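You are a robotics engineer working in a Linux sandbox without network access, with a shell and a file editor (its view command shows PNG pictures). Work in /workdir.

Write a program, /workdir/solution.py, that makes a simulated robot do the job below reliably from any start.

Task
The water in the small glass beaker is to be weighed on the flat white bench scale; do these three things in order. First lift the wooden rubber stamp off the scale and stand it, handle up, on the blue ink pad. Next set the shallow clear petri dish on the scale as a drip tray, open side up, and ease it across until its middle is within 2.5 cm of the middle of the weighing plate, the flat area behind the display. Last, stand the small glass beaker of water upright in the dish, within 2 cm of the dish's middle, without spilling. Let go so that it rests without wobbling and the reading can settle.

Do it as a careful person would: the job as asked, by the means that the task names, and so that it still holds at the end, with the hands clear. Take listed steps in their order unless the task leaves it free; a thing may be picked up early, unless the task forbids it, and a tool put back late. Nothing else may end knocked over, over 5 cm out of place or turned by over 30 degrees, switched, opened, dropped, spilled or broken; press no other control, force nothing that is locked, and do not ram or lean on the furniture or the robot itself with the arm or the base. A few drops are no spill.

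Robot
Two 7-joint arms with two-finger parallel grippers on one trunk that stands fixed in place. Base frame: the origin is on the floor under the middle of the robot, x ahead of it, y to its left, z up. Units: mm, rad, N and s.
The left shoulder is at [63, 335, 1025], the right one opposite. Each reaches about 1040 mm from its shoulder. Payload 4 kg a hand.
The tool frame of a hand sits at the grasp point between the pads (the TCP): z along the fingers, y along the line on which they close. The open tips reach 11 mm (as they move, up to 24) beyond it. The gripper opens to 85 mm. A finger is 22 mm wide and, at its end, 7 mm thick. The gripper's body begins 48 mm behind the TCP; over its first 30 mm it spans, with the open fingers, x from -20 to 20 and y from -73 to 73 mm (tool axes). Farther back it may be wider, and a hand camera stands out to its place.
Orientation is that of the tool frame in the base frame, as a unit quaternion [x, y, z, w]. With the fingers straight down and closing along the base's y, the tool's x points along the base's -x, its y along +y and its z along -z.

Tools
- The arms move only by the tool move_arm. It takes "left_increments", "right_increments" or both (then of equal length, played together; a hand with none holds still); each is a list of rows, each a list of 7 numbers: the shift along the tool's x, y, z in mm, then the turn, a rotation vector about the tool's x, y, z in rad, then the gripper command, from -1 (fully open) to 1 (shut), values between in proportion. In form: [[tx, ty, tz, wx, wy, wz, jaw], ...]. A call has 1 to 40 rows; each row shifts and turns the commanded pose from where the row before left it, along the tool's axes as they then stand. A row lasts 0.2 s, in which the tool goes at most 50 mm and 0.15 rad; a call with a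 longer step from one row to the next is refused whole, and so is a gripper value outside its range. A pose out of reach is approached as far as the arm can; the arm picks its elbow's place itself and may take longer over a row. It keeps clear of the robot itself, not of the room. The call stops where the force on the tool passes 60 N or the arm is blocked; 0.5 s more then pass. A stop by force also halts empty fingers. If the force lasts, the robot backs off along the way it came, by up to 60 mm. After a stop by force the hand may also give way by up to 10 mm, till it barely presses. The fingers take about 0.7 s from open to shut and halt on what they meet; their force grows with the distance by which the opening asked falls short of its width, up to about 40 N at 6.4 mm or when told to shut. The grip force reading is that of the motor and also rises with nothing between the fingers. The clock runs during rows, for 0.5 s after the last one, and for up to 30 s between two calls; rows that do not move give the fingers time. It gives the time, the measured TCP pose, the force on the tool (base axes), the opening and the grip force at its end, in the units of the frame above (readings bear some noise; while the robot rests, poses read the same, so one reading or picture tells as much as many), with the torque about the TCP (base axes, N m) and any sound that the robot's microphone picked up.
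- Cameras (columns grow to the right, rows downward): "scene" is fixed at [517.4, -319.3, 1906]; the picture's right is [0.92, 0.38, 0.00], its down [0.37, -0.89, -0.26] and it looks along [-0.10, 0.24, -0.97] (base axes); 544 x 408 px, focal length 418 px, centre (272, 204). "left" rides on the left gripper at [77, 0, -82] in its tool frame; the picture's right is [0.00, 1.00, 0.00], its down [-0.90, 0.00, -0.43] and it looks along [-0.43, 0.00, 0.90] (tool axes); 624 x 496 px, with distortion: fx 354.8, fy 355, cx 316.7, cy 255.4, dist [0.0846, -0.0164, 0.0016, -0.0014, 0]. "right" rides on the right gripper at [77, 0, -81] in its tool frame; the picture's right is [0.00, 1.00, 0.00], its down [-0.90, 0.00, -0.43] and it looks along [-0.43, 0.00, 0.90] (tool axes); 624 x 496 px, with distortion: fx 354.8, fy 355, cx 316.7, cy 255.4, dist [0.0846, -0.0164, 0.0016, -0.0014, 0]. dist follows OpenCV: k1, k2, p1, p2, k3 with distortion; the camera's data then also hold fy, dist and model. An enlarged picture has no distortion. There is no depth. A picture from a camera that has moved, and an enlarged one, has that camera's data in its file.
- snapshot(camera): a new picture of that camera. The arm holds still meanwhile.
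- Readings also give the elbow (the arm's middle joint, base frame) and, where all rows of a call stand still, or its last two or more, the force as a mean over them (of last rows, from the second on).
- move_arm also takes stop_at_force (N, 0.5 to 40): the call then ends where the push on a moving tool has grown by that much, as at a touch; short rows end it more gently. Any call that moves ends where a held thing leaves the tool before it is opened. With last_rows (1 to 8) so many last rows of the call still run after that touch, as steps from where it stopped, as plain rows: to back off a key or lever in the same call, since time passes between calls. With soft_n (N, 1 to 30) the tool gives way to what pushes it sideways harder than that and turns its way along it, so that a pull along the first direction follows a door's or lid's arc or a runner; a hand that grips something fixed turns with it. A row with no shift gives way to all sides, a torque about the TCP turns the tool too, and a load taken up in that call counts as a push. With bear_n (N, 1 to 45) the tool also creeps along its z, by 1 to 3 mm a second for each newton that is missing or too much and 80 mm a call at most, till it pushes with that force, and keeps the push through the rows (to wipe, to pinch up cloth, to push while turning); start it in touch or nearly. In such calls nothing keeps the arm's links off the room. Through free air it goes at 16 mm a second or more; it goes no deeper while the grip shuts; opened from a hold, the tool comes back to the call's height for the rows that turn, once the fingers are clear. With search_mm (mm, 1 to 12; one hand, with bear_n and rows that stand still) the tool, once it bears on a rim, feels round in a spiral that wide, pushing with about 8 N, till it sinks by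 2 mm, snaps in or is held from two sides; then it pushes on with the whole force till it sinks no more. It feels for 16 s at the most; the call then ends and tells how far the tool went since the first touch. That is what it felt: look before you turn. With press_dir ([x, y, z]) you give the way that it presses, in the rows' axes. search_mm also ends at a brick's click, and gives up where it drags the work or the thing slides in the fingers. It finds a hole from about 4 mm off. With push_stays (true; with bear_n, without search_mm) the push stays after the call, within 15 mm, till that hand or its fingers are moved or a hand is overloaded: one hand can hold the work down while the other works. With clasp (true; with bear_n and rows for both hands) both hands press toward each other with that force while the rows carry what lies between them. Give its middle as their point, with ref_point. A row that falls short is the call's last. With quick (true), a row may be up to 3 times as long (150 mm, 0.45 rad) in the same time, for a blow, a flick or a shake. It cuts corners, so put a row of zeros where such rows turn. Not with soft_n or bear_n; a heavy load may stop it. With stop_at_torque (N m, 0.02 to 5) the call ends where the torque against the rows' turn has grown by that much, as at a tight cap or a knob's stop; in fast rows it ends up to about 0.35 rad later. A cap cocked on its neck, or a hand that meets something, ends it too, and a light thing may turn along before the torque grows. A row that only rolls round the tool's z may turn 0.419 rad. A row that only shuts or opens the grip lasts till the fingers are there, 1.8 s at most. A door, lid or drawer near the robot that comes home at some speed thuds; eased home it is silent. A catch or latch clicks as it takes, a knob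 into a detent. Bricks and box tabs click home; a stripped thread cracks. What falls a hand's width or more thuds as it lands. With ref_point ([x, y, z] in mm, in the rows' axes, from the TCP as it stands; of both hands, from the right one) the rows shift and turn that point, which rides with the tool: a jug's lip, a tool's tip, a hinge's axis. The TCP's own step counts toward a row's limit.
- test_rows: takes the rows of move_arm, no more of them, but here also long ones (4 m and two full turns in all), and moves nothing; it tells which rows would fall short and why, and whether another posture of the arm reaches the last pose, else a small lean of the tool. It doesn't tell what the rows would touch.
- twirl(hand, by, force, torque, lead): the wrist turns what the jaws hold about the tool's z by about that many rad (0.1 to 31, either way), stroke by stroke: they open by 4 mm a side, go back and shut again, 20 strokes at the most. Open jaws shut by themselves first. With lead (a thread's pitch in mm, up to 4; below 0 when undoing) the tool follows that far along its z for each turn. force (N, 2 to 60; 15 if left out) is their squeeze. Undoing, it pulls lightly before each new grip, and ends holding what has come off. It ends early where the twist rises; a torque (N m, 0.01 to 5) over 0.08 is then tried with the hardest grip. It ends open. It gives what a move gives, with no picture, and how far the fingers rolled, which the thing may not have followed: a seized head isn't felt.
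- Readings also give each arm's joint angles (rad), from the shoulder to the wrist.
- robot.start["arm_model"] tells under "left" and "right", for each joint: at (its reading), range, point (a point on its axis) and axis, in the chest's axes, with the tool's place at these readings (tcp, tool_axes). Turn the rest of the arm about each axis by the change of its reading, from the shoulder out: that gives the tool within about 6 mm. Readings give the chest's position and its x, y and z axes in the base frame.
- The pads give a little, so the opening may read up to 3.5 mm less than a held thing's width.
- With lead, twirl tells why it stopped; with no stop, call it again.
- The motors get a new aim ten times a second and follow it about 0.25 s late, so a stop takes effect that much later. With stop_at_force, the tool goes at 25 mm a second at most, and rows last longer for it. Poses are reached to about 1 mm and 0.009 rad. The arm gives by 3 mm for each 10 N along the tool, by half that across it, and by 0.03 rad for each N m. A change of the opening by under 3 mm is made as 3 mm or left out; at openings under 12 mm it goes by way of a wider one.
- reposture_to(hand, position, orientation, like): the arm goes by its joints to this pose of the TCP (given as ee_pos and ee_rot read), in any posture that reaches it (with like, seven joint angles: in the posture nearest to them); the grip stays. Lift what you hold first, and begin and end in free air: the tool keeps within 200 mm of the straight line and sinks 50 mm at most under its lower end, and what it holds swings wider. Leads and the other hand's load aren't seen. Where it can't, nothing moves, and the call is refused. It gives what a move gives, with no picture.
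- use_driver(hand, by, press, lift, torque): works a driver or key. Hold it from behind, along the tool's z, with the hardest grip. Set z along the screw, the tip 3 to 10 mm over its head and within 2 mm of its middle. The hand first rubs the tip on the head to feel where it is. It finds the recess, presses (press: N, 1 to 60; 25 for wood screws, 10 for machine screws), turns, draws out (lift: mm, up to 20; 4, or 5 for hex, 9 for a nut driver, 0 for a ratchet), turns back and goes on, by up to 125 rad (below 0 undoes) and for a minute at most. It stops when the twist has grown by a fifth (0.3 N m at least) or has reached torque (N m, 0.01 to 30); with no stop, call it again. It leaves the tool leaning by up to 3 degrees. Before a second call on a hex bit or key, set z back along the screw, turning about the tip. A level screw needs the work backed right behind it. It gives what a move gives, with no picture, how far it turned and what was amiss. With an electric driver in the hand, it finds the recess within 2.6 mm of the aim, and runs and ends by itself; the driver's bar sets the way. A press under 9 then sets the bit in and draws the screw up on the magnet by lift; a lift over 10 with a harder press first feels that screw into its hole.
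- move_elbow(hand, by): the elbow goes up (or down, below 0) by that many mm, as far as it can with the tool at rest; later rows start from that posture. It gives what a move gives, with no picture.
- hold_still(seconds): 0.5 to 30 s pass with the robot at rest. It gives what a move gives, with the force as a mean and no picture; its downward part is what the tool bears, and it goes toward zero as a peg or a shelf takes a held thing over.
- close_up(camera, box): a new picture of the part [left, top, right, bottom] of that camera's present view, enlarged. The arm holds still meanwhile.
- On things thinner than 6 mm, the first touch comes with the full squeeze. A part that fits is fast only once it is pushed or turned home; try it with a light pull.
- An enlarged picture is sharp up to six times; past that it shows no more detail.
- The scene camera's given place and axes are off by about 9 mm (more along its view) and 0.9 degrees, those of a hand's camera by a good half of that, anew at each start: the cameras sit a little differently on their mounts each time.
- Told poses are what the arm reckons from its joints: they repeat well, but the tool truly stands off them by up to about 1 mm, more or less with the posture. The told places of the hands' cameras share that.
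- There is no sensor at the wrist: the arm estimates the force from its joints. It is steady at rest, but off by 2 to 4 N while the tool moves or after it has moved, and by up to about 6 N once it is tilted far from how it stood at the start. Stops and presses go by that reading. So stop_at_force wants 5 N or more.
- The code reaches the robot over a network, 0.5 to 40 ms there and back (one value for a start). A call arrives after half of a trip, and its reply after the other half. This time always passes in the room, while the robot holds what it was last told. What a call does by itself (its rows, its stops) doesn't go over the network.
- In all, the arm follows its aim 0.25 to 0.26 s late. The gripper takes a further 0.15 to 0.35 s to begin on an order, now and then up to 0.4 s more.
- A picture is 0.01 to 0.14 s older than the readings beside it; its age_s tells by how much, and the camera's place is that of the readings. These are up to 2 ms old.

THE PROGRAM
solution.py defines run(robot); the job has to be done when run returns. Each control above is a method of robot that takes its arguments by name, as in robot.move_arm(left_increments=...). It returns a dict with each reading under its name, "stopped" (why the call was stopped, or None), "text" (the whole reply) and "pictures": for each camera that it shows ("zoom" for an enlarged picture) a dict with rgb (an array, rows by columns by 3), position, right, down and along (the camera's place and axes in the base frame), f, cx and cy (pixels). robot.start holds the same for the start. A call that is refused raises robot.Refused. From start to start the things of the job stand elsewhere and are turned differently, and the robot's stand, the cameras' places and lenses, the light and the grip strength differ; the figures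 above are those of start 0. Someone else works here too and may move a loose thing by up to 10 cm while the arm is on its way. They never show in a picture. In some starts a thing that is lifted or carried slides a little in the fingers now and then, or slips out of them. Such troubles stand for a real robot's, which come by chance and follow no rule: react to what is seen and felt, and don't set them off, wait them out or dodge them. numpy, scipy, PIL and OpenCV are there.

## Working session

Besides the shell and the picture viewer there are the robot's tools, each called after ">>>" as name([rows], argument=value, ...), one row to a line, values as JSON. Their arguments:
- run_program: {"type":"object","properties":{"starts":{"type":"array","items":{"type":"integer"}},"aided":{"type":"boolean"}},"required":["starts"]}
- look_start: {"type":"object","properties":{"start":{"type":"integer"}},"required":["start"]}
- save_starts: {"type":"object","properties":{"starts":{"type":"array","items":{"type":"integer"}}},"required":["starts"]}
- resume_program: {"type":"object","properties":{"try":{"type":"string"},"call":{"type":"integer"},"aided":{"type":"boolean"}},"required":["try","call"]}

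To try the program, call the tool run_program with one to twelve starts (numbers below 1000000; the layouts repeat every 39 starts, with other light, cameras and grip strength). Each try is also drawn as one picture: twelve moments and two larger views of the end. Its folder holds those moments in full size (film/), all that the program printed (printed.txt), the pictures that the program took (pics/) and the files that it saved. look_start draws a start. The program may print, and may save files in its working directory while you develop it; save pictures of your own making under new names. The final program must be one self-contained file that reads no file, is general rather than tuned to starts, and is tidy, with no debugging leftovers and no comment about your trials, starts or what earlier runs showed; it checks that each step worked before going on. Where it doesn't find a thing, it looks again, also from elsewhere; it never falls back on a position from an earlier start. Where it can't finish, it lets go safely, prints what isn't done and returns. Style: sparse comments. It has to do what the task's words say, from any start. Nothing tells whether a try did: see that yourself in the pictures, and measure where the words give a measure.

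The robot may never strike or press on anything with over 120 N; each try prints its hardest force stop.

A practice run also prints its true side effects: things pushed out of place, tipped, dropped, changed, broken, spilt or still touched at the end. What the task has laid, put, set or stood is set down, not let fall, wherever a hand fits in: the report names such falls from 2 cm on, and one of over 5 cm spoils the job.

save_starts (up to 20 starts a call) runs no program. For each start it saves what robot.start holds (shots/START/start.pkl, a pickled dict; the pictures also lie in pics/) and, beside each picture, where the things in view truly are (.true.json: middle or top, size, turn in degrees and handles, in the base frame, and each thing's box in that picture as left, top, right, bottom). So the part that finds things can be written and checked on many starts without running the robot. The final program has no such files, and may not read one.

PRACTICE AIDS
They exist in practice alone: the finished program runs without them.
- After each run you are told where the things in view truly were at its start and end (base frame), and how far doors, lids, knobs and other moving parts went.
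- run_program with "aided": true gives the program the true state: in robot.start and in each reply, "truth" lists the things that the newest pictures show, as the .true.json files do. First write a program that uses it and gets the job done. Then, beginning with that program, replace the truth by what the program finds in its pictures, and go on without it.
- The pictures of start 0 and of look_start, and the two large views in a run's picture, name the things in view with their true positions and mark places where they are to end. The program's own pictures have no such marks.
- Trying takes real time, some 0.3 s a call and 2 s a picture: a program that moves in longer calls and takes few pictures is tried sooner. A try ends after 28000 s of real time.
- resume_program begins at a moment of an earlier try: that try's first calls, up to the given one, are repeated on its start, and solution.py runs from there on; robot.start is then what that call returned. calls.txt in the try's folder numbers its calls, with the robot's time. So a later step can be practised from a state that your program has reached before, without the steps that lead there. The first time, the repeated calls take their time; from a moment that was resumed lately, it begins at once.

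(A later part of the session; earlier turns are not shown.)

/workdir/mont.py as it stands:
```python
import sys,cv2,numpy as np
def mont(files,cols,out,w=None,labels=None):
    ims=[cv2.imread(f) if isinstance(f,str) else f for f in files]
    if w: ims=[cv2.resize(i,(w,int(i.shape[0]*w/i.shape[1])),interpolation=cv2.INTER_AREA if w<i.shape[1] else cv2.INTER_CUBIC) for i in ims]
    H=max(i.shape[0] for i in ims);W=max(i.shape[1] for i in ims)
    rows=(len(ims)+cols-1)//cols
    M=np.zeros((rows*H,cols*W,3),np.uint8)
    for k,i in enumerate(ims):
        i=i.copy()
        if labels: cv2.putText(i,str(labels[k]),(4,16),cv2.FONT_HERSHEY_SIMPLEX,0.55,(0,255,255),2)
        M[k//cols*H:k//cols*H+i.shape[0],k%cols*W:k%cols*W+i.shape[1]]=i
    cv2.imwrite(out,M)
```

```bash
cd /workdir && cat solution.py
```

```text
"""Stand the stamp on the ink pad, ease the dish to the middle of the scale and stand the beaker in it."""
from collections import namedtuple
from contextlib import suppress
from itertools import product

import cv2
import numpy as np
from numpy.lib.stride_tricks import sliding_window_view
from numpy.linalg import norm
from scipy import ndimage, optimize
from scipy.spatial import KDTree
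from scipy.spatial.transform import Rotation as Rot

# Lengths are in mm, in the base frame.
BENCH = 910.0
CLUTTER_TOP = BENCH + 110
TRAVEL = BENCH + 130
LOOKOUT = BENCH + 235
SHOULDER = (63, 335)
REACH = 600.0
OPEN = 85.0
PAN_OFFSET = 18
EASE = 30.0
ATTEMPTS = 16


def at(xy, z):
    xy = np.asarray(xy, float)[..., :2]
    return np.concatenate([xy, np.broadcast_to(z, xy.shape[:-1])[..., None]], -1)


def unit(angle):
    return np.array([np.cos(angle), np.sin(angle)])


def wrap(angle, period=2 * np.pi):
    return (angle + period / 2) % period - period / 2


def tip_reach(gap):
    """How far the finger tips stand beyond the TCP at this opening."""
    return 24 - 13 * (max(gap, 0) / 85) ** 2.5


def sample(image, uv):
    return ndimage.map_coordinates(image, [uv[..., 1], uv[..., 0]], order=1, mode="nearest")


def tones(rgb):
    """Brightness, red over green and red over blue, all logarithmic."""
    log = np.log(rgb + 8)
    return np.dstack([log.mean(2), log[..., 0] - log[..., 1], log[..., 0] - log[..., 2]])


def ramp(x, zero, one):
    return np.clip((x - zero) / (one - zero), 0, 1)


class View:
    """A picture with its camera; `mount` corrects a hand camera's place and roll."""

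    def __init__(self, pic, mount=np.zeros(4), tool=None):
        self.pic = pic
        told = np.array([pic["right"], pic["down"], pic["along"]], float)
        self.pos = np.array(pic["position"], float) + mount[:3] @ told
        self.axes = Rot.from_rotvec([0, 0, mount[3]]).as_matrix() @ told
        self.rgb = np.asarray(pic["rgb"], np.float32)
        self.clear = np.ones(self.rgb.shape[:2], np.uint8)
        if tool is not None:
            self.hide_fingers(*tool)
        tone = tones(self.rgb[::4, ::4])[self.clear[::4, ::4] > 0]
        self.white = np.median(tone[tone[:, 0] >= np.percentile(tone[:, 0], 50)], axis=0)

    def project(self, points):
        q = (points - self.pos) @ self.axes.T
        depth = np.maximum(q[..., 2], 1.0)
        x, y = np.clip(q[..., 0] / depth, -1.5, 1.5), np.clip(q[..., 1] / depth, -1.5, 1.5)
        k1, k2, p1, p2, k3 = self.pic.get("dist", np.zeros(5))
        r2 = x * x + y * y
        gain = 1 + r2 * (k1 + r2 * (k2 + r2 * k3))
        u = x * gain + 2 * p1 * x * y + p2 * (r2 + 2 * x * x)
        v = y * gain + p1 * (r2 + 2 * y * y) + 2 * p2 * x * y
        f = self.pic["f"]
        return np.stack([self.pic["cx"] + f * u, self.pic["cy"] + self.pic.get("fy", f) * v], -1)

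    def hide(self, points):
        hull = cv2.convexHull(self.project(points).astype(np.int32))
        cv2.fillConvexPoly(self.clear, hull, 0)

    def hide_fingers(self, pos, rot, gap):
        tip, inner = tip_reach(gap) + 1, gap / 2 - 1
        pad = [(12, inner, tip), (12, inner + 10, tip), (12, inner, tip - 39), (12, inner + 10, tip - 39)]
        link = [(8, inner + 17, tip - 10), (8, inner + 5, tip - 10), (16, inner + 32, tip - 45),
                (21, inner + 3, tip - 45), (21, 75, -48), (21, 12, -55)]
        for part in (pad, link):
            for side in (1, -1):
                corners = [(s * x, side * y, z) for x, y, z in part for s in (1, -1)]
                self.hide(rot.apply(corners) + pos)
        self.hide(rot.apply([(x, y, z) for x in (-25, 25) for y in (-30, 30) for z in (-47, -60)]) + pos)

    def onto(self, point, z):
        """Where the line of sight through `point` meets the height z."""
        return (self.pos + (point - self.pos) * (z - self.pos[2]) / (point[2] - self.pos[2]))[:2]


def fit_mount(pic, pos, rot, gap):
    """A hand camera's mounting error, from where the open fingers show in its picture."""
    tip, inner = tip_reach(gap), gap / 2
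    edges = [((11, inner + 1.5, tip), (11, inner + 6, tip), (0, 0, 1), 8),
             ((8, inner, tip), (-7, inner, tip), (0, -1, 0), 12),
             ((-11, inner, tip - 4), (-11, inner, tip - 30), (-1, 0, 0), 16),
             ((11, inner + 7.5, tip - 1), (11, inner + 7.5, tip - 6), (0, 1, 0), 5)]
    points, outward = [], []
    for side in (1, -1):
        for a, b, out, n in edges:
            points += list(np.linspace(a, b, n) * (1, side, 1))
            outward += [np.multiply(out, (1, side, 1))] * n
    points, outward = rot.apply(points) + pos, rot.apply(outward)
    view = View(pic)
    light = cv2.GaussianBlur(np.log(view.rgb.mean(2) + 15), (0, 0), 1.5)
    uv = view.project(points)
    tangent = np.gradient(uv, axis=0)
    last = np.cumsum([e[3] for e in edges] * 2) - 1
    tangent[last], tangent[last[:-1] + 1] = tangent[last - 1], tangent[last[:-1] + 2]
    normal = tangent[:, ::-1] * (1, -1) / norm(tangent, axis=1)[:, None]
    normal *= np.sign(((view.project(points + outward) - uv) * normal).sum(1))[:, None]

    def contrast(seen, image, reach):
        step = sample(image, seen + reach * normal) - sample(image, seen - reach * normal)
        return np.tanh(step / 0.8).mean(-1)

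    grid = np.mgrid[-18:18.1:1, -18:18.1:1, -22:22.1:2].reshape(3, -1).T
    coarse = contrast(view.project(points - (grid @ view.axes)[:, None]), light, 3)
    guess = np.append(grid[np.argmax(coarse)], 0)

    def misfit(m, image, reach):
        turned = view.pos + (points - m[:3] @ view.axes - view.pos) @ view.axes.T @ Rot.from_rotvec(
            [0, 0, m[3] / 50]).as_matrix().T @ view.axes
        return -contrast(view.project(turned), image, reach)

    for image, reach in (light, 2), (cv2.GaussianBlur(view.rgb.mean(2) / 60, (0, 0), 1), 1):
        guess, _ = climb(lambda m: misfit(m, image, reach), guess, 0.5)
    return guess / (1, 1, 1, 50)


def climb(cost, start, size):
    start = np.asarray(start, float)
    simplex = np.vstack([start, start + np.eye(len(start)) * size])
    best = optimize.minimize(cost, start, method="Nelder-Mead",
                             options={"initial_simplex": simplex, "xatol": 0.03, "fatol": 1e-4})
    return best.x, best.fun


class Plan:
    """A view redrawn as seen from straight above, true to scale at the height z."""

    def __init__(self, view, z, centre, half, step):
        n = int(half / step)
        self.step = step
        self.origin = np.asarray(centre[:2], float) - n * step
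        self.xy = self.origin + step * np.dstack(np.meshgrid(np.arange(2 * n + 1), np.arange(2 * n + 1)))
        uv = view.project(np.dstack([self.xy, np.full(self.xy.shape[:2], float(z))])).astype(np.float32)
        blur = 0.35 * step * view.pic["f"] / max(view.pos[2] - z, 50)
        rgb = cv2.GaussianBlur(view.rgb, (0, 0), max(blur, 0.6))
        self.rgb = cv2.remap(rgb, uv, None, cv2.INTER_LINEAR, borderMode=cv2.BORDER_REPLICATE)
        self.seen = cv2.erode(cv2.remap(view.clear, uv, None, cv2.INTER_NEAREST), np.ones((3, 3))).astype(np.float32)
        self.tone = np.float32(tones(self.rgb) - view.white)
        self.cues = {}

    def cue(self, name):
        if name not in self.cues:
            self.cues[name] = self.edges() if name == "edge" else CUES[name](*np.moveaxis(self.tone, 2, 0)) * self.seen
        return self.cues[name]

    def edges(self):
        """Edge strength (up to 1) with twice the edge's direction as its complex angle."""
        slope = (cv2.Sobel(self.tone, cv2.CV_32F, 1, 0) + 1j * cv2.Sobel(self.tone, cv2.CV_32F, 0, 1)) / 8
        square, power = (slope ** 2).sum(2), (abs(slope) ** 2).sum(2)
        real, imag, power = (cv2.GaussianBlur(x, (0, 0), 1.0) for x in (square.real, square.imag, power))
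        return (real + 1j * imag) / (power + 0.014 ** 2) * self.seen


CUES = {
    "dark": lambda v, rg, rb: ramp(v, -0.4, -0.8),
    "ink": lambda v, rg, rb: ramp(rb, -0.18, -0.32) * ramp(v, -0.2, -0.5),
    "green": lambda v, rg, rb: ramp(rg, 0.0, -0.05) * ramp(v, -0.9, -0.6) * ramp(rb, -0.45, -0.3),
    "water": lambda v, rg, rb: CUES["green"](v, rg, rb) * ramp(v, 0.08, -0.02),
    "knob": lambda v, rg, rb: ramp(v, -0.45, -0.7) * ramp(rg, 0.08, 0.18) * ramp(rb, 0.85, 0.65),
    "block": lambda v, rg, rb: ramp(v, -1.1, -0.85) * ramp(rg, 0.4, 0.3) * ramp(rb, 0.25, 0.4),
    "wood": lambda v, rg, rb: ramp(rg, 0.07, 0.15) * ramp(rb, 0.95, 0.8),
}


def circle(radius, centre=0):
    normal = np.exp(2j * np.pi * np.arange(int(4 * radius)) / int(4 * radius))
    return centre + radius * normal, normal


def outline(length, width, corner=0.0, centre=0):
    points, normals = [], []
    for turn, (a, b) in enumerate([(length, width), (width, length)] * 2):
        side = a / 2 + 1j * np.arange(-b / 2 + corner + 1, b / 2 - corner, 1.5)
        arc = np.exp(1j * np.linspace(0, np.pi / 2, int(corner)))
        points += [side * 1j ** turn, (a / 2 - corner + 1j * (b / 2 - corner) + corner * arc) * 1j ** turn]
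        normals += [np.full(len(side), 1j ** turn), arc * 1j ** turn]
    return centre + np.concatenate(points), np.concatenate(normals)


def patch(length, width, centre=0):
    x, y = np.meshgrid(np.linspace(-0.5, 0.5, int(length / 2.5) + 1), np.linspace(-0.5, 0.5, int(width / 2.5) + 1))
    return centre + (length * x + 1j * width * y).ravel(), None


def ring(inner, outer, centre=0):
    points = patch(2 * outer, 2 * outer)[0]
    return centre + points[(abs(points) >= inner) & (abs(points) <= outer)], None


class Shape:
    """A thing's size and its look from above: parts of (cue, weight, height over its foot, (points, normals)).

    It counts as found from the score `least` on, and it rests on what is `base` along from its middle.
    """

    def __init__(self, name, size, corner, period, least, parts, base=0, tilt=0):
        self.name, self.size, self.corner, self.base, self.tilt = name, size, corner, base, tilt
        self.period, self.least, self.parts = period, least, parts
        self.radius = max(abs(part[3][0]).max() for part in parts)
        self.total = sum(part[1] for part in parts if part[1] > 0)


def standing(tilt):
    """The stamp under its knob, leaning by `tilt` (rad; real along its block, imaginary across)."""
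    block, top, knob = -45 * tilt, 19 + 18 * abs(tilt), 66 + 9 * abs(tilt)
    return Shape("stamp", (62, 30, 77), 0, 2 * np.pi if tilt else np.pi, 0.62 if tilt else 0.6, [
        ("knob", 1, knob, ring(0, 11)), ("edge", 1, knob, circle(13.7)), ("edge", 1, top, outline(61, 28, 0, block)),
        ("block", 0.7, top, patch(10, 22, block + 23)), ("block", 0.7, top, patch(10, 22, block - 23)),
        ("wood", 0.5, top, patch(54, 22, block)), ("wood", -1.5, top - 7, outline(84, 52, 0, block))], tilt=tilt)


def on_end(dip):
    """The stamp fallen onto an end of its block, with the handle dipping by `dip` (rad)."""
    turn = np.exp(1j * dip)
    base, face, knob = np.array([19.5 - 31j, 29 + 31j, -26]) * turn
    top, low = (face - base).imag, (knob - base).imag
    return Shape("stamp", (77, 30, 62), 0, 2 * np.pi, 0.63, [
        ("edge", 1.5, top, outline(16, 28, 0, face.real - 1)), ("block", 1.5, top, patch(10, 22, face.real - 2)),
        ("dark", 1, top, patch(1, 22, face.real + 8.5)), ("wood", -1.5, top, outline(2, 50, 0, face.real + 16)),
        ("knob", 1, low, ring(0, 10, knob.real - 1)), ("edge", 1, low, circle(12.5, knob.real)),
        ("block", -1, top, patch(3, 24, face.real - 14))], base=base.real + 5, tilt=dip)


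SCALE = Shape("scale", (220, 170, 18), 18, 2 * np.pi, 0.52, [
    ("edge", 3, 18, outline(218, 168, 18)), ("edge", 1, 18, outline(23.5, 60, centre=-85)),
    ("edge", 0.7, 18, circle(9, -85.5 - 55j)), ("dark", 0.5, 18, ring(5, 7.5, -85.5 - 55j)),
    ("green", 0.7, 18, patch(18, 54, -85)), ("dark", -1.5, 18, patch(160, 150, 20))])
PAD = Shape("ink pad", (110, 75, 12), 0, np.pi, 0.55, [
    ("edge", 1, 11, outline(109, 74)), ("ink", 1, 12, outline(100, 65)), ("ink", 0.5, 12, outline(86, 51)),
    ("ink", -1.5, 12, outline(124, 89))])
STAMP = standing(0)
LEANING = tuple(standing(tilt) for tilt in (0.27, 0.42j, 0.3 + 0.3j, 0.3 - 0.3j))
FALLEN = Shape("stamp", (77, 62, 30), 0, 2 * np.pi, 0.62, [
    ("edge", 1.5, 30, outline(19, 61, centre=29)), ("block", 1, 30, outline(13, 58, centre=27.5)),
    ("knob", 1, 15, ring(0, 10, -27)), ("knob", 1, 15, patch(26, 7)), ("edge", 1, 15, circle(12.5, -26)),
    ("wood", -0.7, 15, patch(20, 8, 18j)), ("wood", -0.7, 15, patch(20, 8, -18j))])
ON_END = on_end(0), on_end(0.31)
DISH = Shape("dish", (88, 88, 14), 44, 0, 0.6, [("edge", 1, 13, circle(43)), ("dark", -0.5, 4, ring(0, 38))])
BEAKER = Shape("beaker", (58, 58, 73), 29, 0, 0.56, [
    ("edge", 1, 35, circle(23.5)), ("water", 1, 35, ring(0, 20)), ("water", -0.8, 35, ring(29, 36))])
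MOUTH = Shape("beaker's mouth", (58, 58, 73), 29, 0, 0.5, [("edge", 1, 72, circle(27))])


class Find:
    """A thing as it was seen: its middle, its turn and the height of its foot."""

    def __init__(self, shape, xy, yaw, foot, score):
        self.shape, self.xy, self.yaw, self.foot, self.score = shape, np.asarray(xy, float), yaw, foot, score

    @property
    def top(self):
        return self.foot + self.shape.size[2]

    def certainty(self):
        return self.score - self.shape.least

    def point(self, offset):
        spot = offset * np.exp(1j * self.yaw)
        return self.xy + np.stack([spot.real, spot.imag], -1)

    def border(self, margin=0):
        length, width, _ = self.shape.size
        return self.point(outline(length + 2 * margin, width + 2 * margin, self.shape.corner + margin)[0][::4])

    def hull(self, margin=0):
        return np.vstack([at(self.border(margin), z) for z in (self.foot, self.top)])

    def distance(self, xy):
        """How far points lie outside the outline; below zero inside."""
        local = (xy - self.xy) @ (1, 1j) * np.exp(-1j * self.yaw)
        length, width, _ = self.shape.size
        a, b = abs(local.real) - length / 2 + self.shape.corner, abs(local.imag) - width / 2 + self.shape.corner
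        return np.hypot(np.maximum(a, 0), np.maximum(b, 0)) + np.minimum(np.maximum(a, b), 0) - self.shape.corner


def plans_for(view, shape, foot, centre, half, step):
    return {z: Plan(view, foot + z, centre, half, step) for z in {part[2] for part in shape.parts}}


def search(view, shape, foot, centre, within):
    """The best match of the shape on a coarse grid, at most `within` from `centre`."""
    step = 3.0 if shape.radius > 60 else 2.0
    n, margin = int(within / step), int(shape.radius / step) + 2
    plans = plans_for(view, shape, foot, centre, (n + margin + 0.5) * step, step)
    xy = next(iter(plans.values())).xy[margin:-margin, margin:-margin]
    outside = norm(xy - centre[:2], axis=2) > within
    best = Find(shape, centre[:2], 0, foot, -1)
    for yaw in np.linspace(0, shape.period, int(shape.period * shape.radius / step / 2.5) + 1, endpoint=False):
        score = np.zeros(outside.shape, np.float32)
        for cue, weight, z, (points, normals) in shape.parts:
< truncated lines 320-651 >
...ngs.values() if other.shape.name != thing.shape.name]

    def room(self, points, thing, above):
        """The least distance from these points to the clutter and to other things that rise over `above`."""
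        xy, z = points[..., :2], points[..., 2]
        gaps = [np.hypot(self.clutter.query(xy)[0], np.maximum(z - CLUTTER_TOP, 0))]
        gaps += [np.hypot(np.maximum(other.distance(xy), 0), np.maximum(z - other.top, 0))
                 for other in self.others(thing) if other.top > above]
        return np.min(gaps)

    def route(self, thing, move):
        """The TCP's way for a carry just clear of the flat things, and the room that it leaves."""
        shares = np.linspace(0, 1, 16)
        line = move.goal - thing.xy
        across = unit(np.arctan2(line[1], line[0]) + np.pi / 2)
        xy = thing.xy + np.outer(shares, line) + np.outer(np.sin(np.pi * shares), across) * move.bend
        floor = np.full(len(xy), BENCH)
        for flat in self.others(thing):
            if flat.shape.size[2] < 20:
                beyond = np.maximum(flat.distance(xy) - thing.shape.size[0] / 2 - 6, 0)
                floor = np.maximum(floor, flat.top - 0.6 * beyond)
        hand = move.pos + move.rot.apply(hand_outline(HANDLING[thing.shape].width))
        body = np.vstack([move.pos, hand, thing.hull()]) - at(thing.xy, (thing.foot + thing.top) / 2)
        swept = np.einsum("nij,mj->nmi", turning(move.turn, shares).as_matrix(), body)
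        swept += at(xy, floor + HANDLING[thing.shape].clearance - swept[..., 2].min(1))[:, None]
        overhang = max(min(self.front, thing.xy[0], move.goal[0]) - xy[:, 0].min(), 0)
        return swept[:, 0], self.room(swept, thing, BENCH + 20) - overhang / 2

    def choose(self, thing, moves):
        """Of these moves, the roomiest and least costly one that the arm can reach."""
        rated = []
        for move in moves:
            hand = move.pos + move.rot.apply(hand_outline(HANDLING[thing.shape].opening))
            room = self.room(np.vstack([hand, hand + move.rot.apply([0, 0, -30])]), thing, thing.foot + 1)
            for bend in (0, 25, -25, 50, -50):
                path, free = self.route(thing, move._replace(bend=bend))
                merit = min(room, 18) + min(free, 13) + 3 * min(room, free, 6) - move.cost - abs(bend) / 25
                rated.append((merit, move._replace(bend=bend), path))
                if free > 13:
                    break
        for _, move, path in sorted(rated, key=lambda entry: -entry[0])[:60]:
            frames = turning(move.turn, [0, 0, *np.linspace(0, 1, 6)]) * move.rot
            if self.arm.reaches(np.vstack([self.hover(move), move.pos, path[::3]]), frames):
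                return move
        raise Trouble(f"the {thing.shape.name} is out of reach")

    @staticmethod
    def hover(move):
        axis = move.rot.apply([0, 0, 1])
        return move.pos + axis * (TRAVEL + 10 - move.pos[2]) / axis[2]

    # Handling

    def close_in(self, kind, plan):
        """Near a thing in stages with a look at each; where they disagree, a look from above decides."""
        confirmed = False
        for _ in range(6):
            thing = first = self.things[kind]
            handling, move, arm = HANDLING[thing.shape], plan(thing), self.arm
            short = move.rot.apply([0, 0, -handling.short])
            if abs(arm.gap - handling.opening) > 3:
                arm.grip(handling.opening)
            for near in False, True, True:
                arm.go(move.pos + short if near else self.hover(move), move.rot, 20 if near else 40)
                seen = self.spot(arm.look(), kind, thing.xy)
                if seen and HANDLING[seen.shape] is handling and norm(seen.xy - thing.xy) < 7:
                    move = move._replace(pos=move.pos + at(seen.xy - thing.xy, seen.foot - thing.foot))
                    thing = seen
                elif not confirmed:
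                    break
            else:
                self.things[kind] = thing
                return thing, move
            self.locate(kind)
            confirmed = norm(self.things[kind].xy - first.xy) < 5
        raise Trouble(f"the {kind.name} does not stay in its place")

    def grasp(self, thing, move):
        arm = self.arm
        if arm.go(move.pos, pace=5, feel=True):
            if norm(arm.pos - move.pos) > 20:
                raise Trouble(f"the fingers met something above the {thing.shape.name}")
            arm.go(arm.aim + (0, 0, 7))
        arm.take(HANDLING[thing.shape].width)

    def carry(self, thing, move):
        arm = self.arm
        path, _ = self.route(thing, move._replace(pos=arm.aim, rot=arm.facing))
        self.hang = -Rot.from_rotvec(move.turn).apply(thing.hull() - arm.aim)[:, 2].min()
        try:
            arm.go(path[0], pace=6)
            arm.follow(path[1:], move.turn, HANDLING[thing.shape].pace)
        finally:
            thing.xy = move.goal + (arm.pos - path[-1])[:2]
            thing.foot, thing.yaw = arm.aim[2] - self.hang, thing.yaw + move.turn[2]

    def set_down(self, foot):
        self.arm.lower(foot + self.hang, BENCH + self.hang - 30)
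        self.arm.held = 0.0

    def let_go(self):
        """Set down whatever is held, loosen the fingers and draw them back."""
        arm = self.arm
        if arm.held:
            with suppress(Trouble):
                self.set_down(BENCH)
        if arm.jaw == 1 and arm.gap > 1.5:
            arm.grip(arm.gap + 30)
        arm.back_out()

    def put_down(self, thing):
        thing.foot = self.support(thing.shape, thing.xy)
        self.set_down(thing.foot)
        self.let_go()

    def repeat(self, step, check):
        """Try a step till a fresh look shows that it has worked."""
        trouble = "it did not end in its place"
        for _ in range(ATTEMPTS):
            try:
                step()
            except Trouble as why:
                trouble = why
                self.let_go()
            if check():
                return
        raise Trouble(trouble)

    # The stamp

    def plan_stamp(self, stamp):
        arm = self.use_arm_for(self.things[PAD].xy)
        if stamp.shape in (STAMP, *LEANING):
            return self.choose(stamp, self.ways_to_lift(stamp))
        handy = stamp.shape is FALLEN and abs(wrap(stamp.yaw - arm.heading(stamp.xy))) < 0.6
        if handy and self.room(at(stamp.border(), BENCH), stamp, BENCH) > 12:
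            with suppress(Trouble):
                return self.choose(stamp, self.ways_to_raise(stamp))
        return self.choose(stamp, self.ways_to_lay(stamp))

    def ways_to_lift(self, stamp):
        """By the knob, set straight and turned to lie square on the pad as far as that is easy."""
        pad, slant = self.things[PAD], stamp.shape.tilt * np.exp(1j * stamp.yaw)
        knob = at(stamp.xy, stamp.foot + 63 + 15 * abs(slant))
        straighten = Rot.from_rotvec([slant.imag, -slant.real, 0])
        for aside, tilt, share in product((0, -0.4, 0.4, -0.8), (28, 40), (1, 0.6, 0.3, 0)):
            heading = self.arm.heading(stamp.xy) + aside
            ahead = self.arm.heading(pad.xy) - heading
            square = wrap(pad.yaw - stamp.yaw - ahead, np.pi)
            cost = 4 * abs(aside) + (tilt - 28) / 3 + (9 - 5 * share) * abs(square)
            if abs(share * square) < 1:
                turn = Rot.from_rotvec(spin(ahead + share * square)) * straighten
                yield Move(cost, knob, lean(heading, tilt), pad.xy, turn.as_rotvec())

    def ways_to_lay(self, stamp):
        """A fallen stamp by its block, to lie on its side at a free spot with the handle toward the arm."""
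        arm, scale = self.arm, self.things[SCALE]
        if stamp.shape is FALLEN:
            beside = max(self.support(STAMP, xy) for xy in stamp.point(np.add.outer((18, 40), (-47j, 47j)).ravel()))
            tips, rolls = at(stamp.point(29), max(self.support(STAMP, stamp.point(29)) + 20, beside + 9)), (0,)
        else:
            tips, rolls = at(stamp.point(30 - 35 * stamp.shape.tilt), stamp.top - 22), (-0.7, 0.7)
        spots = [np.array([self.front + x, scale.xy[1] + arm.sign * y])
                 for x in range(45, 150, 20) for y in range(150, 460, 20)]
        goal = max(spots, key=lambda xy: 20 * min(self.room(at(xy, BENCH), stamp, BENCH), 68)
                   - norm(xy - stamp.xy) - 2 * abs(norm(arm.from_shoulder(xy)) - REACH))
        for back, tilt, aside, roll in product((0, np.pi), (0, 12, -12, 25, -25), (0, 0.4, -0.4), rolls):
            rot = lean(stamp.yaw + back, tilt)
            pos = tips - rot.apply([0, 0, 11])
            change = Rot.from_euler("ZXZ", [arm.heading(goal) + aside, roll, 1e-3 - stamp.yaw])
            for turn in both_ways(change.as_rotvec()):
                if norm(turn) < 4:
                    yield Move(abs(tilt) / 6 + 4 * abs(aside) + norm(turn), pos, rot, goal, turn)

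    def ways_to_raise(self, stamp):
        """A fallen stamp slantwise by the ends of its block; half a roll of the hand stands it up."""
        pad = self.things[PAD]
        rot, pos = lean(stamp.yaw, 48), at(stamp.point(13.5), stamp.foot + 23)
        for aside in np.linspace(-1.2, 1.2, 9):
            heading = self.arm.heading(pad.xy) + aside
            askew = abs(wrap(heading + np.pi / 2 - pad.yaw, np.pi))
            cramped = max(400 - norm(self.arm.from_shoulder(pad.xy - 170 * unit(heading))), 0)
            for turn in both_ways((lean(heading + np.pi, -42) * rot.inv()).as_rotvec()):
                yield Move(4 * abs(aside) + 4 * askew + cramped / 10 + norm(turn), pos, rot, pad.xy, turn)

    def move_stamp(self):
        stamp, move = self.close_in(STAMP, self.plan_stamp)
        self.grasp(stamp, move)
        self.carry(stamp, move)
        for _ in range(3 if stamp.shape is STAMP else 0):
            pad = self.spot(self.arm.look(), PAD, stamp.xy)
            if pad is None or norm(pad.xy - stamp.xy) < 6:
                break
            self.carry(stamp, move._replace(goal=pad.xy, turn=spin(0), bend=0))
        self.put_down(stamp)

    def stamp_is_set(self):
        self.look_at(PAD, STAMP)
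        stamp = self.things[STAMP]
        return stamp.shape is STAMP and self.things[PAD].distance(stamp.border()).max() < -1

    # The dish

    def pan(self):
        return self.things[SCALE].point(PAN_OFFSET)

    def plan_dish(self, dish):
        """One finger inside the wall and one outside; it is set down beside the middle of the plate."""
        arm = self.use_arm_for(dish.xy)
        final = arm.heading(self.pan())
        goal = self.pan() + EASE * arm.sign * unit(final + np.pi / 2)
        moves = []
        for aside, side, tilt in product(np.linspace(-1.2, 1.2, 9), (1, -1), (11, 18)):
            heading = arm.heading(dish.xy) + aside
            wall = dish.xy + side * 42 * unit(heading + np.pi / 2) - 18 * np.sin(np.radians(tilt)) * unit(heading)
            cost = 4 * abs(aside) + (side != arm.sign) + tilt - 11
            moves.append(Move(cost, at(wall, dish.foot + 29.3), lean(heading, tilt), goal, spin(final - heading)))
        return self.choose(dish, moves)

    def move_dish(self):
        dish, move = self.close_in(DISH, self.plan_dish)
        arm = self.arm
        arm.go(at(move.pos, arm.aim[2] - 3))
        arm.lower(move.pos[2], BENCH + 20)
        arm.go(arm.aim + (0, 0, 1.2))
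        arm.take(HANDLING[DISH].width)
        self.carry(dish, move)
        self.set_down(self.things[SCALE].top)
        arm.go(arm.aim + (0, 0, 1))
        arm.grip(14)
        across = at(self.pan() - move.goal, 0) / EASE
        arm.go(arm.aim + (EASE + 4.5) * across, pace=4)
        arm.go(arm.aim - 4.5 * across)
        arm.back_out()

    def dish_offset(self):
        return norm(self.things[DISH].xy - self.pan())

    def dish_is_set(self):
        self.look_at(SCALE, DISH)
        return self.dish_offset() < 14

    # The beaker

    def plan_beaker(self, beaker, goal):
        arm = self.use_arm_for(beaker.xy)
        moves = []
        for aside, tilt in product((0, -0.4, 0.4, -0.8, 0.8), (36, 46)):
            heading = arm.heading(beaker.xy) + aside
            moves.append(Move(4 * abs(aside) + (tilt - 36) / 3, at(beaker.xy, beaker.foot + 45),
                              lean(heading, tilt), goal, spin(arm.heading(goal) - heading)))
        return self.choose(beaker, moves)

    def bring_beaker(self, goal):
        beaker, move = self.close_in(BEAKER, lambda thing: self.plan_beaker(thing, goal))
        if beaker.foot == BENCH:
            self.beaker_home = beaker.xy
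        self.grasp(beaker, move)
        self.carry(beaker, move)
        return beaker, move

    def move_beaker(self):
        """The beaker hides what is under it, so it halts short of the dish for a last look."""
        if self.dish_offset() > 19:
            if self.things[BEAKER].foot > BENCH:
                self.put_down(self.bring_beaker(self.beaker_home)[0])
            self.repeat(self.move_dish, self.dish_is_set)
        arm, middle = self.use_arm_for(self.things[BEAKER].xy), self.things[DISH].xy
        beaker, move = self.bring_beaker(middle - 60 * unit(arm.heading(middle) - 0.7 * arm.sign))
        view = self.arm.look()
        # A beaker that has slid far down in the fingers must be lifted by as much to clear the dish's wall.
        slid = beaker.foot - detect(view, BEAKER, beaker.foot - np.arange(0, 41, 4), beaker.xy, 8).foot
        beaker.foot -= max(slid - 6, 0)
        view.hide(beaker.hull(3))
        if (self.spot(view, DISH, middle) or self.turned_back) and self.dish_offset() <= 19:
            self.carry(beaker, move._replace(goal=self.things[DISH].xy, turn=spin(0), bend=0))
        else:
            self.turned_back = True
            self.carry(beaker, move._replace(goal=self.beaker_home, turn=-move.turn, bend=-move.bend))
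        self.put_down(beaker)

    def beaker_is_set(self):
        view = self.look_at(SCALE, DISH, BEAKER)
        beaker = self.things[BEAKER]
        mouth = detect(view, MOUTH, [beaker.foot], beaker.xy, 25)
        leans = beaker.score < 0.78 and norm(mouth.xy - beaker.xy) > 9
        return self.dish_offset() <= 19 and norm(beaker.xy - self.things[DISH].xy) < 13 and not leans


def run(robot):
    job = Job(robot)
    todo = [("the stamp is not stood on the ink pad", job.move_stamp, job.stamp_is_set),
            ("the dish is not set in the middle of the scale", job.move_dish, job.dish_is_set),
            ("the beaker is not stood in the dish", job.move_beaker, job.beaker_is_set)]
    try:
        job.survey()
        while todo:
            job.repeat(*todo[0][1:])
            todo.pop(0)
        print("Done: the stamp stands on the ink pad, and the beaker in the dish on the scale.")
    except (Trouble, robot.Refused) as why:
        print(f"Not done ({why}): " + "; ".join(text for text, _, _ in todo) + ".")
    with suppress(Trouble, robot.Refused):
        job.let_go()
        job.arm.park()
    robot.hold_still(seconds=2)
```

```bash
cd /workdir && mkdir -p v && python -c "
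import glob,os
from mont import mont
for s in (424,428):
    fs=[f for f in sorted(glob.glob(f'runs/038_start{s}/pics/*_left.png')) if int(os.path.basename(f)[:3])>=55]
    mont(fs,5,f'v/a{s}.png',w=330,labels=[os.path.basename(f)[:3] for f in fs])
"; sed -n 55,80p runs/038_start424/calls.txt | cut -c1-220; echo; sed -n 55,80p runs/038_start428/calls.txt | cut -c1-220
```

```text
55 116.7 s move_arm
56 118.7 s move_arm
57 121.0 s move_arm
58 121.0 s snapshot
59 123.7 s move_arm
60 123.7 s snapshot
61 124.0 s test_rows
62 125.8 s move_arm
63 127.1 s move_arm
64 127.1 s snapshot
65 129.2 s move_arm
66 129.2 s snapshot
67 130.0 s move_arm
68 130.0 s snapshot
69 130.8 s move_arm
70 134.6 s move_arm
71 135.4 s move_arm
72 136.7 s move_arm
73 138.0 s move_arm
74 141.7 s move_arm
75 145.2 s move_arm
76 145.9 s move_arm
77 147.2 s move_arm
78 150.4 s move_arm
79 151.1 s move_arm
80 153.0 s move_arm

55 122.6 s move_arm
56 124.7 s move_arm
57 124.7 s snapshot
58 127.3 s move_arm
59 127.4 s snapshot
60 127.8 s test_rows
61 129.7 s move_arm
62 131.4 s move_arm
63 131.4 s snapshot
64 133.4 s move_arm
65 133.4 s snapshot
66 134.3 s move_arm
67 134.3 s snapshot
68 135.1 s move_arm
69 138.8 s move_arm
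70 139.5 s move_arm
71 141.0 s move_arm
72 142.7 s move_arm
73 146.3 s move_arm
74 149.7 s move_arm
75 150.4 s move_arm
76 151.8 s move_arm
77 154.9 s move_arm
78 155.6 s move_arm
79 157.5 s move_arm
80 159.4 s move_arm
```

View /workdir/v/a424.png

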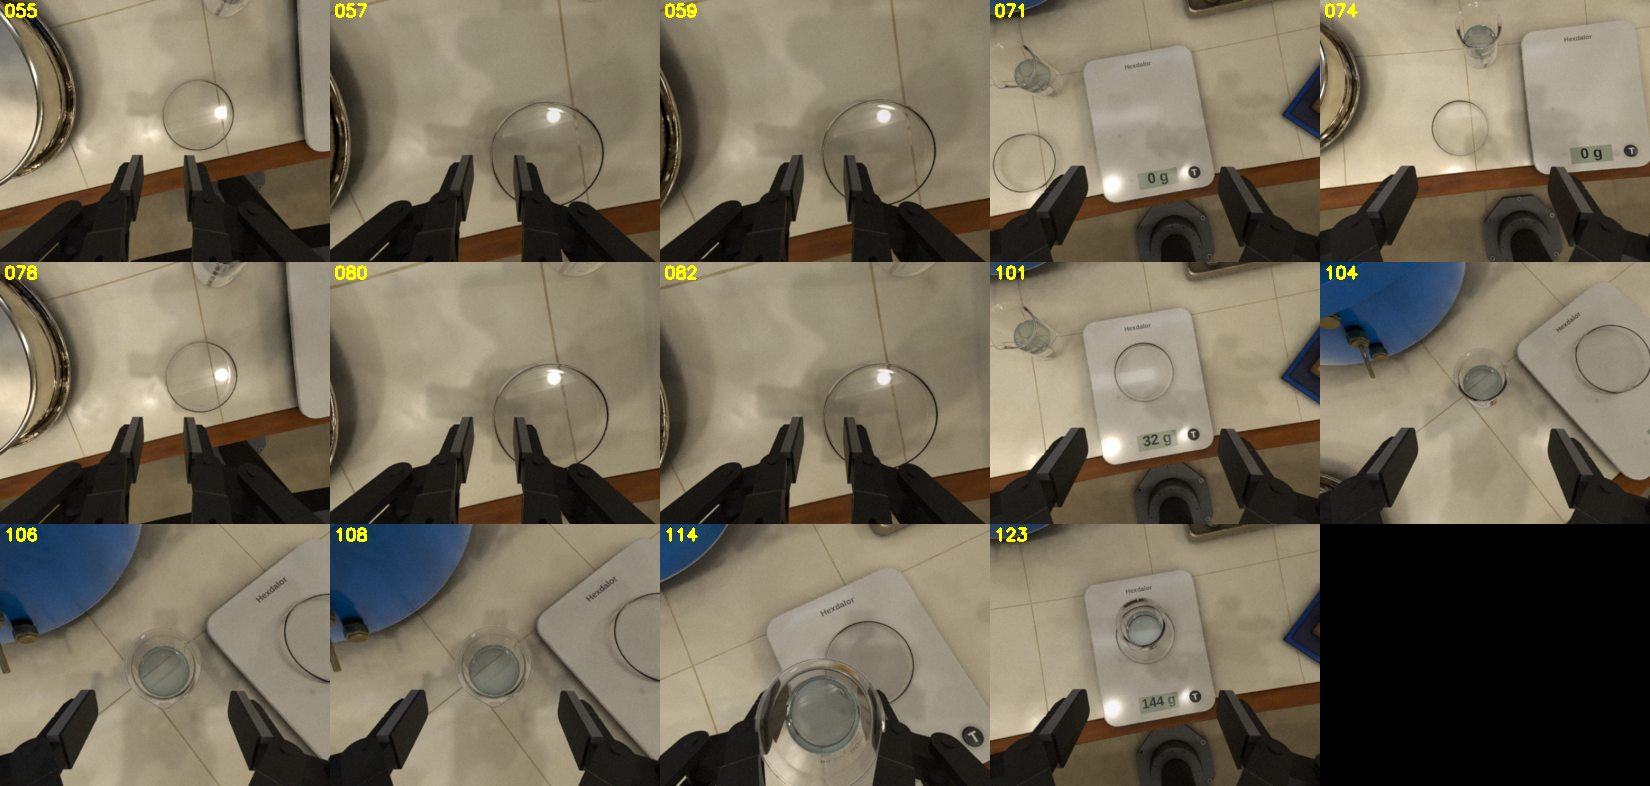

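View /workdir/v/a428.png

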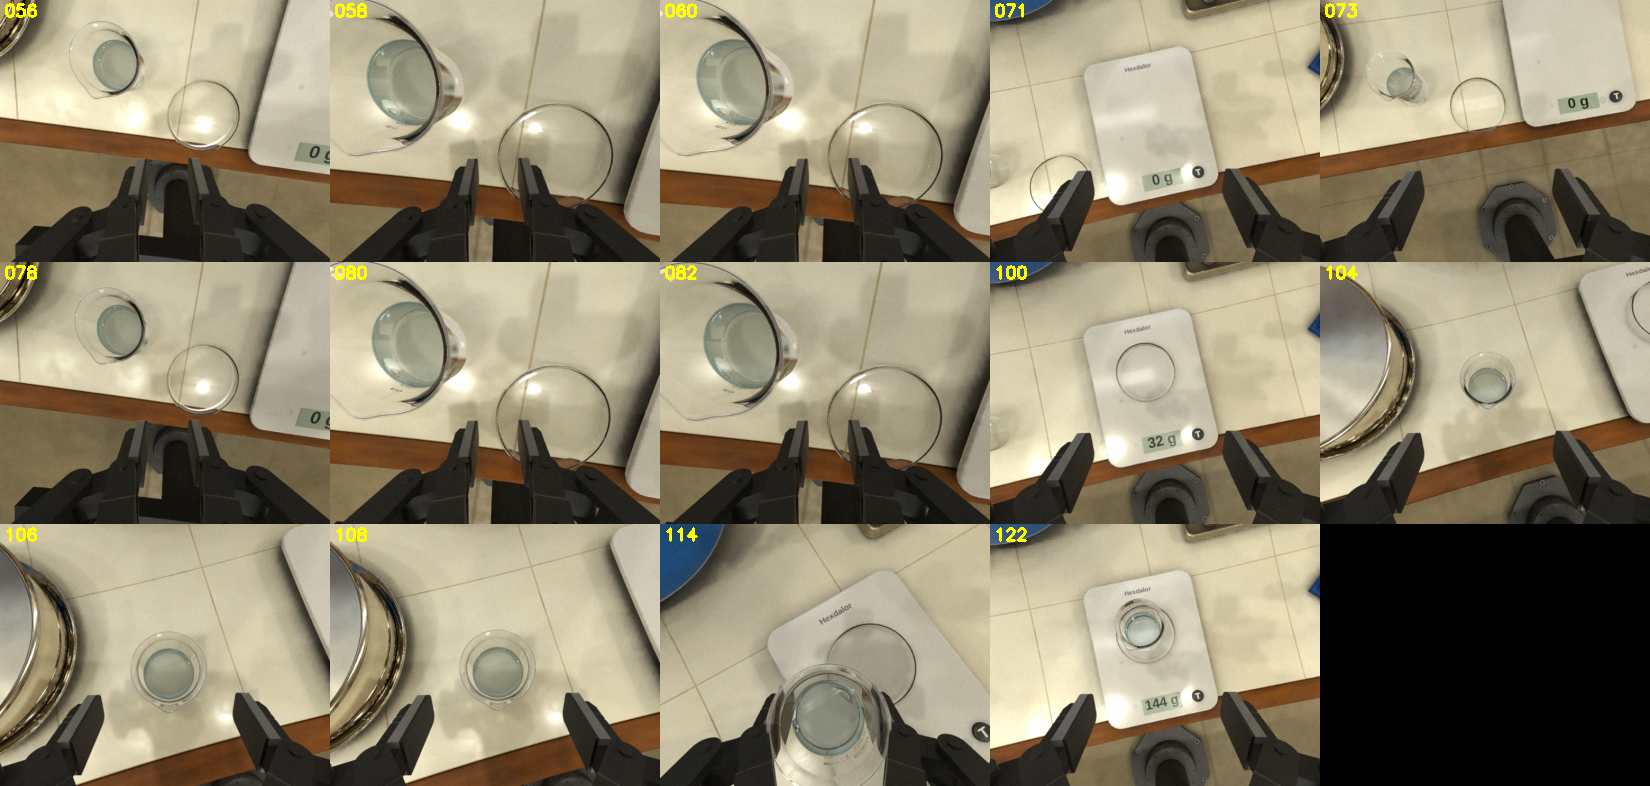

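```bash
cd /workdir && python -c "
import glob,os
from mont import mont
for s in (427,433):
    fs=[f for f in sorted(glob.glob(f'runs/038_start{s}/pics/*.png')) if int(os.path.basename(f)[:3])>=5]
    mont(fs,6,f'v/a{s}.png',w=280,labels=[os.path.basename(f)[:5] for f in fs])
"; for s in 424 428 425 426; do echo $s; awk '{printf "%s:%s:%s ", $1,$2,substr($4,1,4)}' runs/038_start$s/calls.txt; echo; done
```

```text
424
1:2.2:move 2:9.6:move 3:11.7:move 4:11.7:snap 5:13.4:move 6:13.5:snap 7:16.6:move 8:18.1:move 9:25.5:move 10:27.6:move 11:27.6:snap 12:29.4:move 13:29.4:snap 14:32.6:move 15:35.9:move 16:35.9:snap 17:39.0:move 18:39.0:snap 19:41.1:move 20:43.6:move 21:43.7:snap 22:71.0:test 23:73.5:move 24:73.5:snap 25:74.9:move 26:74.9:snap 27:76.0:move 28:76.0:snap 29:78.9:move 30:80.6:move 31:82.0:move 32:86.5:move 33:86.5:snap 34:89.8:move 35:91.1:move 36:92.6:move 37:93.9:move 38:95.1:move 39:95.1:snap 40:98.0:move 41:98.1:test 42:99.6:move 43:102.0:move 44:102.0:snap 45:104.0:move 46:104.0:snap 47:104.8:move 48:104.8:snap 49:105.6:move 50:109.5:move 51:110.2:move 52:111.7:move 53:113.0:move 54:114.8:move 55:116.7:move 56:118.7:move 57:121.0:move 58:121.0:snap 59:123.7:move 60:123.7:snap 61:124.0:test 62:125.8:move 63:127.1:move 64:127.1:snap 65:129.2:move 66:129.2:snap 67:130.0:move 68:130.0:snap 69:130.8:move 70:134.6:move 71:135.4:move 72:136.7:move 73:138.0:move 74:141.7:move 75:145.2:move 76:145.9:move 77:147.2:move 78:150.4:move 79:151.1:move 80:153.0:move 81:154.8:move 82:156.3:move 83:156.3:snap 84:156.8:test 85:159.4:move 86:159.5:snap 87:161.1:move 88:161.1:snap 89:161.9:move 90:161.9:snap 91:165.2:move 92:167.0:move 93:168.9:move 94:172.4:move 95:172.5:snap 96:173.5:move 97:175.4:move 98:181.2:move 99:182.6:move 100:184.3:move 101:185.6:move 102:185.6:snap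 103:189.7:move 104:192.2:hold 
428
1:1.6:move 2:8.9:move 3:11.0:move 4:11.0:snap 5:12.8:move 6:12.8:snap 7:16.0:move 8:19.7:move 9:27.0:move 10:29.1:move 11:29.1:snap 12:30.9:move 13:30.9:snap 14:34.0:move 15:37.4:move 16:37.4:snap 17:40.2:move 18:40.2:snap 19:42.5:move 20:44.5:move 21:44.5:snap 22:71.2:test 23:74.1:move 24:74.2:snap 25:75.8:move 26:75.8:snap 27:77.1:move 28:77.1:snap 29:80.0:move 30:81.7:move 31:83.1:move 32:89.0:move 33:89.0:snap 34:92.6:move 35:94.1:move 36:96.4:move 37:98.7:move 38:100.8:move 39:100.8:snap 40:103.6:move 41:104.0:test 42:105.5:move 43:108.0:move 44:108.0:snap 45:110.0:move 46:110.1:snap 47:110.9:move 48:110.9:snap 49:111.8:move 50:115.2:move 51:115.9:move 52:117.4:move 53:119.1:move 54:120.8:move 55:122.6:move 56:124.7:move 57:124.7:snap 58:127.3:move 59:127.4:snap 60:127.8:test 61:129.7:move 62:131.4:move 63:131.4:snap 64:133.4:move 65:133.4:snap 66:134.3:move 67:134.3:snap 68:135.1:move 69:138.8:move 70:139.5:move 71:141.0:move 72:142.7:move 73:146.3:move 74:149.7:move 75:150.4:move 76:151.8:move 77:154.9:move 78:155.6:move 79:157.5:move 80:159.4:move 81:161.2:move 82:161.2:snap 83:161.9:test 84:164.7:move 85:164.7:snap 86:166.2:move 87:166.3:snap 88:167.0:move 89:167.1:snap 90:170.0:move 91:172.1:move 92:174.5:move 93:179.7:move 94:179.7:snap 95:180.7:move 96:182.4:move 97:187.6:move 98:188.9:move 99:190.7:move 100:192.0:move 101:192.0:snap 102:196.6:move 103:199.1:hold 
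425
1:3.6:move 2:10.9:move 3:13.1:move 4:13.1:snap 5:14.9:move 6:14.9:snap 7:18.1:move 8:20.3:move 9:27.6:move 10:29.8:move 11:29.8:snap 12:31.6:move 13:31.6:snap 14:34.9:move 15:38.3:move 16:38.3:snap 17:41.4:move 18:41.5:snap 19:43.3:move 20:45.0:move 21:45.0:snap 22:71.7:test 23:74.6:move 24:74.7:snap 25:76.2:move 26:76.2:snap 27:77.5:move 28:77.6:snap 29:80.4:move 30:82.4:move 31:83.7:move 32:91.3:move 33:91.3:snap 34:92.7:move 35:93.5:move 36:95.1:move 37:96.5:move 38:97.8:move 39:99.2:move 40:101.7:move 41:101.8:snap 42:103.9:move 43:104.1:test 44:106.0:move 45:108.5:move 46:108.5:snap 47:110.5:move 48:110.5:snap 49:111.4:move 50:111.4:snap 51:112.2:move 52:115.8:move 53:116.5:move 54:117.8:move 55:119.2:move 56:123.8:move 57:127.4:move 58:128.1:move 59:129.5:move 60:132.6:move 61:133.4:move 62:135.3:move 63:137.1:move 64:138.8:move 65:138.9:snap 66:139.5:test 67:142.0:move 68:142.1:snap 69:143.7:move 70:143.7:snap 71:144.5:move 72:144.5:snap 73:147.5:move 74:150.0:move 75:151.8:move 76:156.7:move 77:156.8:snap 78:157.8:move 79:159.6:move 80:165.0:move 81:166.3:move 82:168.1:move 83:169.4:move 84:169.5:snap 85:173.6:move 86:176.1:hold 
426
1:3.4:move 2:10.7:move 3:12.8:move 4:12.8:snap 5:14.5:move 6:14.5:snap 7:17.7:move 8:19.0:move 9:26.3:move 10:28.6:move 11:28.6:snap 12:30.3:move 13:30.3:snap 14:33.5:move 15:36.8:move 16:36.8:snap 17:39.9:move 18:39.9:snap 19:42.0:move 20:44.4:move 21:44.4:snap 22:60.6:test 23:63.6:move 24:63.6:snap 25:65.1:move 26:65.1:snap 27:66.4:move 28:66.4:snap 29:69.2:move 30:71.1:move 31:72.4:move 32:76.7:move 33:76.7:snap 34:80.2:move 35:81.7:move 36:83.4:move 37:84.7:move 38:87.0:move 39:87.0:snap 40:90.5:move 41:90.7:test 42:92.4:move 43:95.1:move 44:95.1:snap 45:97.1:move 46:97.1:snap 47:97.9:move 48:97.9:snap 49:98.8:move 50:102.4:move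 51:103.1:move 52:104.8:move 53:106.3:move 54:109.6:move 55:113.2:move 56:113.9:move 57:115.2:move 58:118.3:move 59:119.0:move 60:120.9:move 61:122.8:move 62:124.4:move 63:124.4:snap 64:125.3:test 65:127.8:move 66:127.8:snap 67:129.4:move 68:129.4:snap 69:130.2:move 70:130.2:snap 71:133.1:move 72:135.1:move 73:136.8:move 74:142.1:move 75:142.1:snap 76:143.2:move 77:145.1:move 78:150.7:move 79:152.2:move 80:153.9:move 81:155.2:move 82:155.2:snap 83:159.8:move 84:162.3:hold 
```

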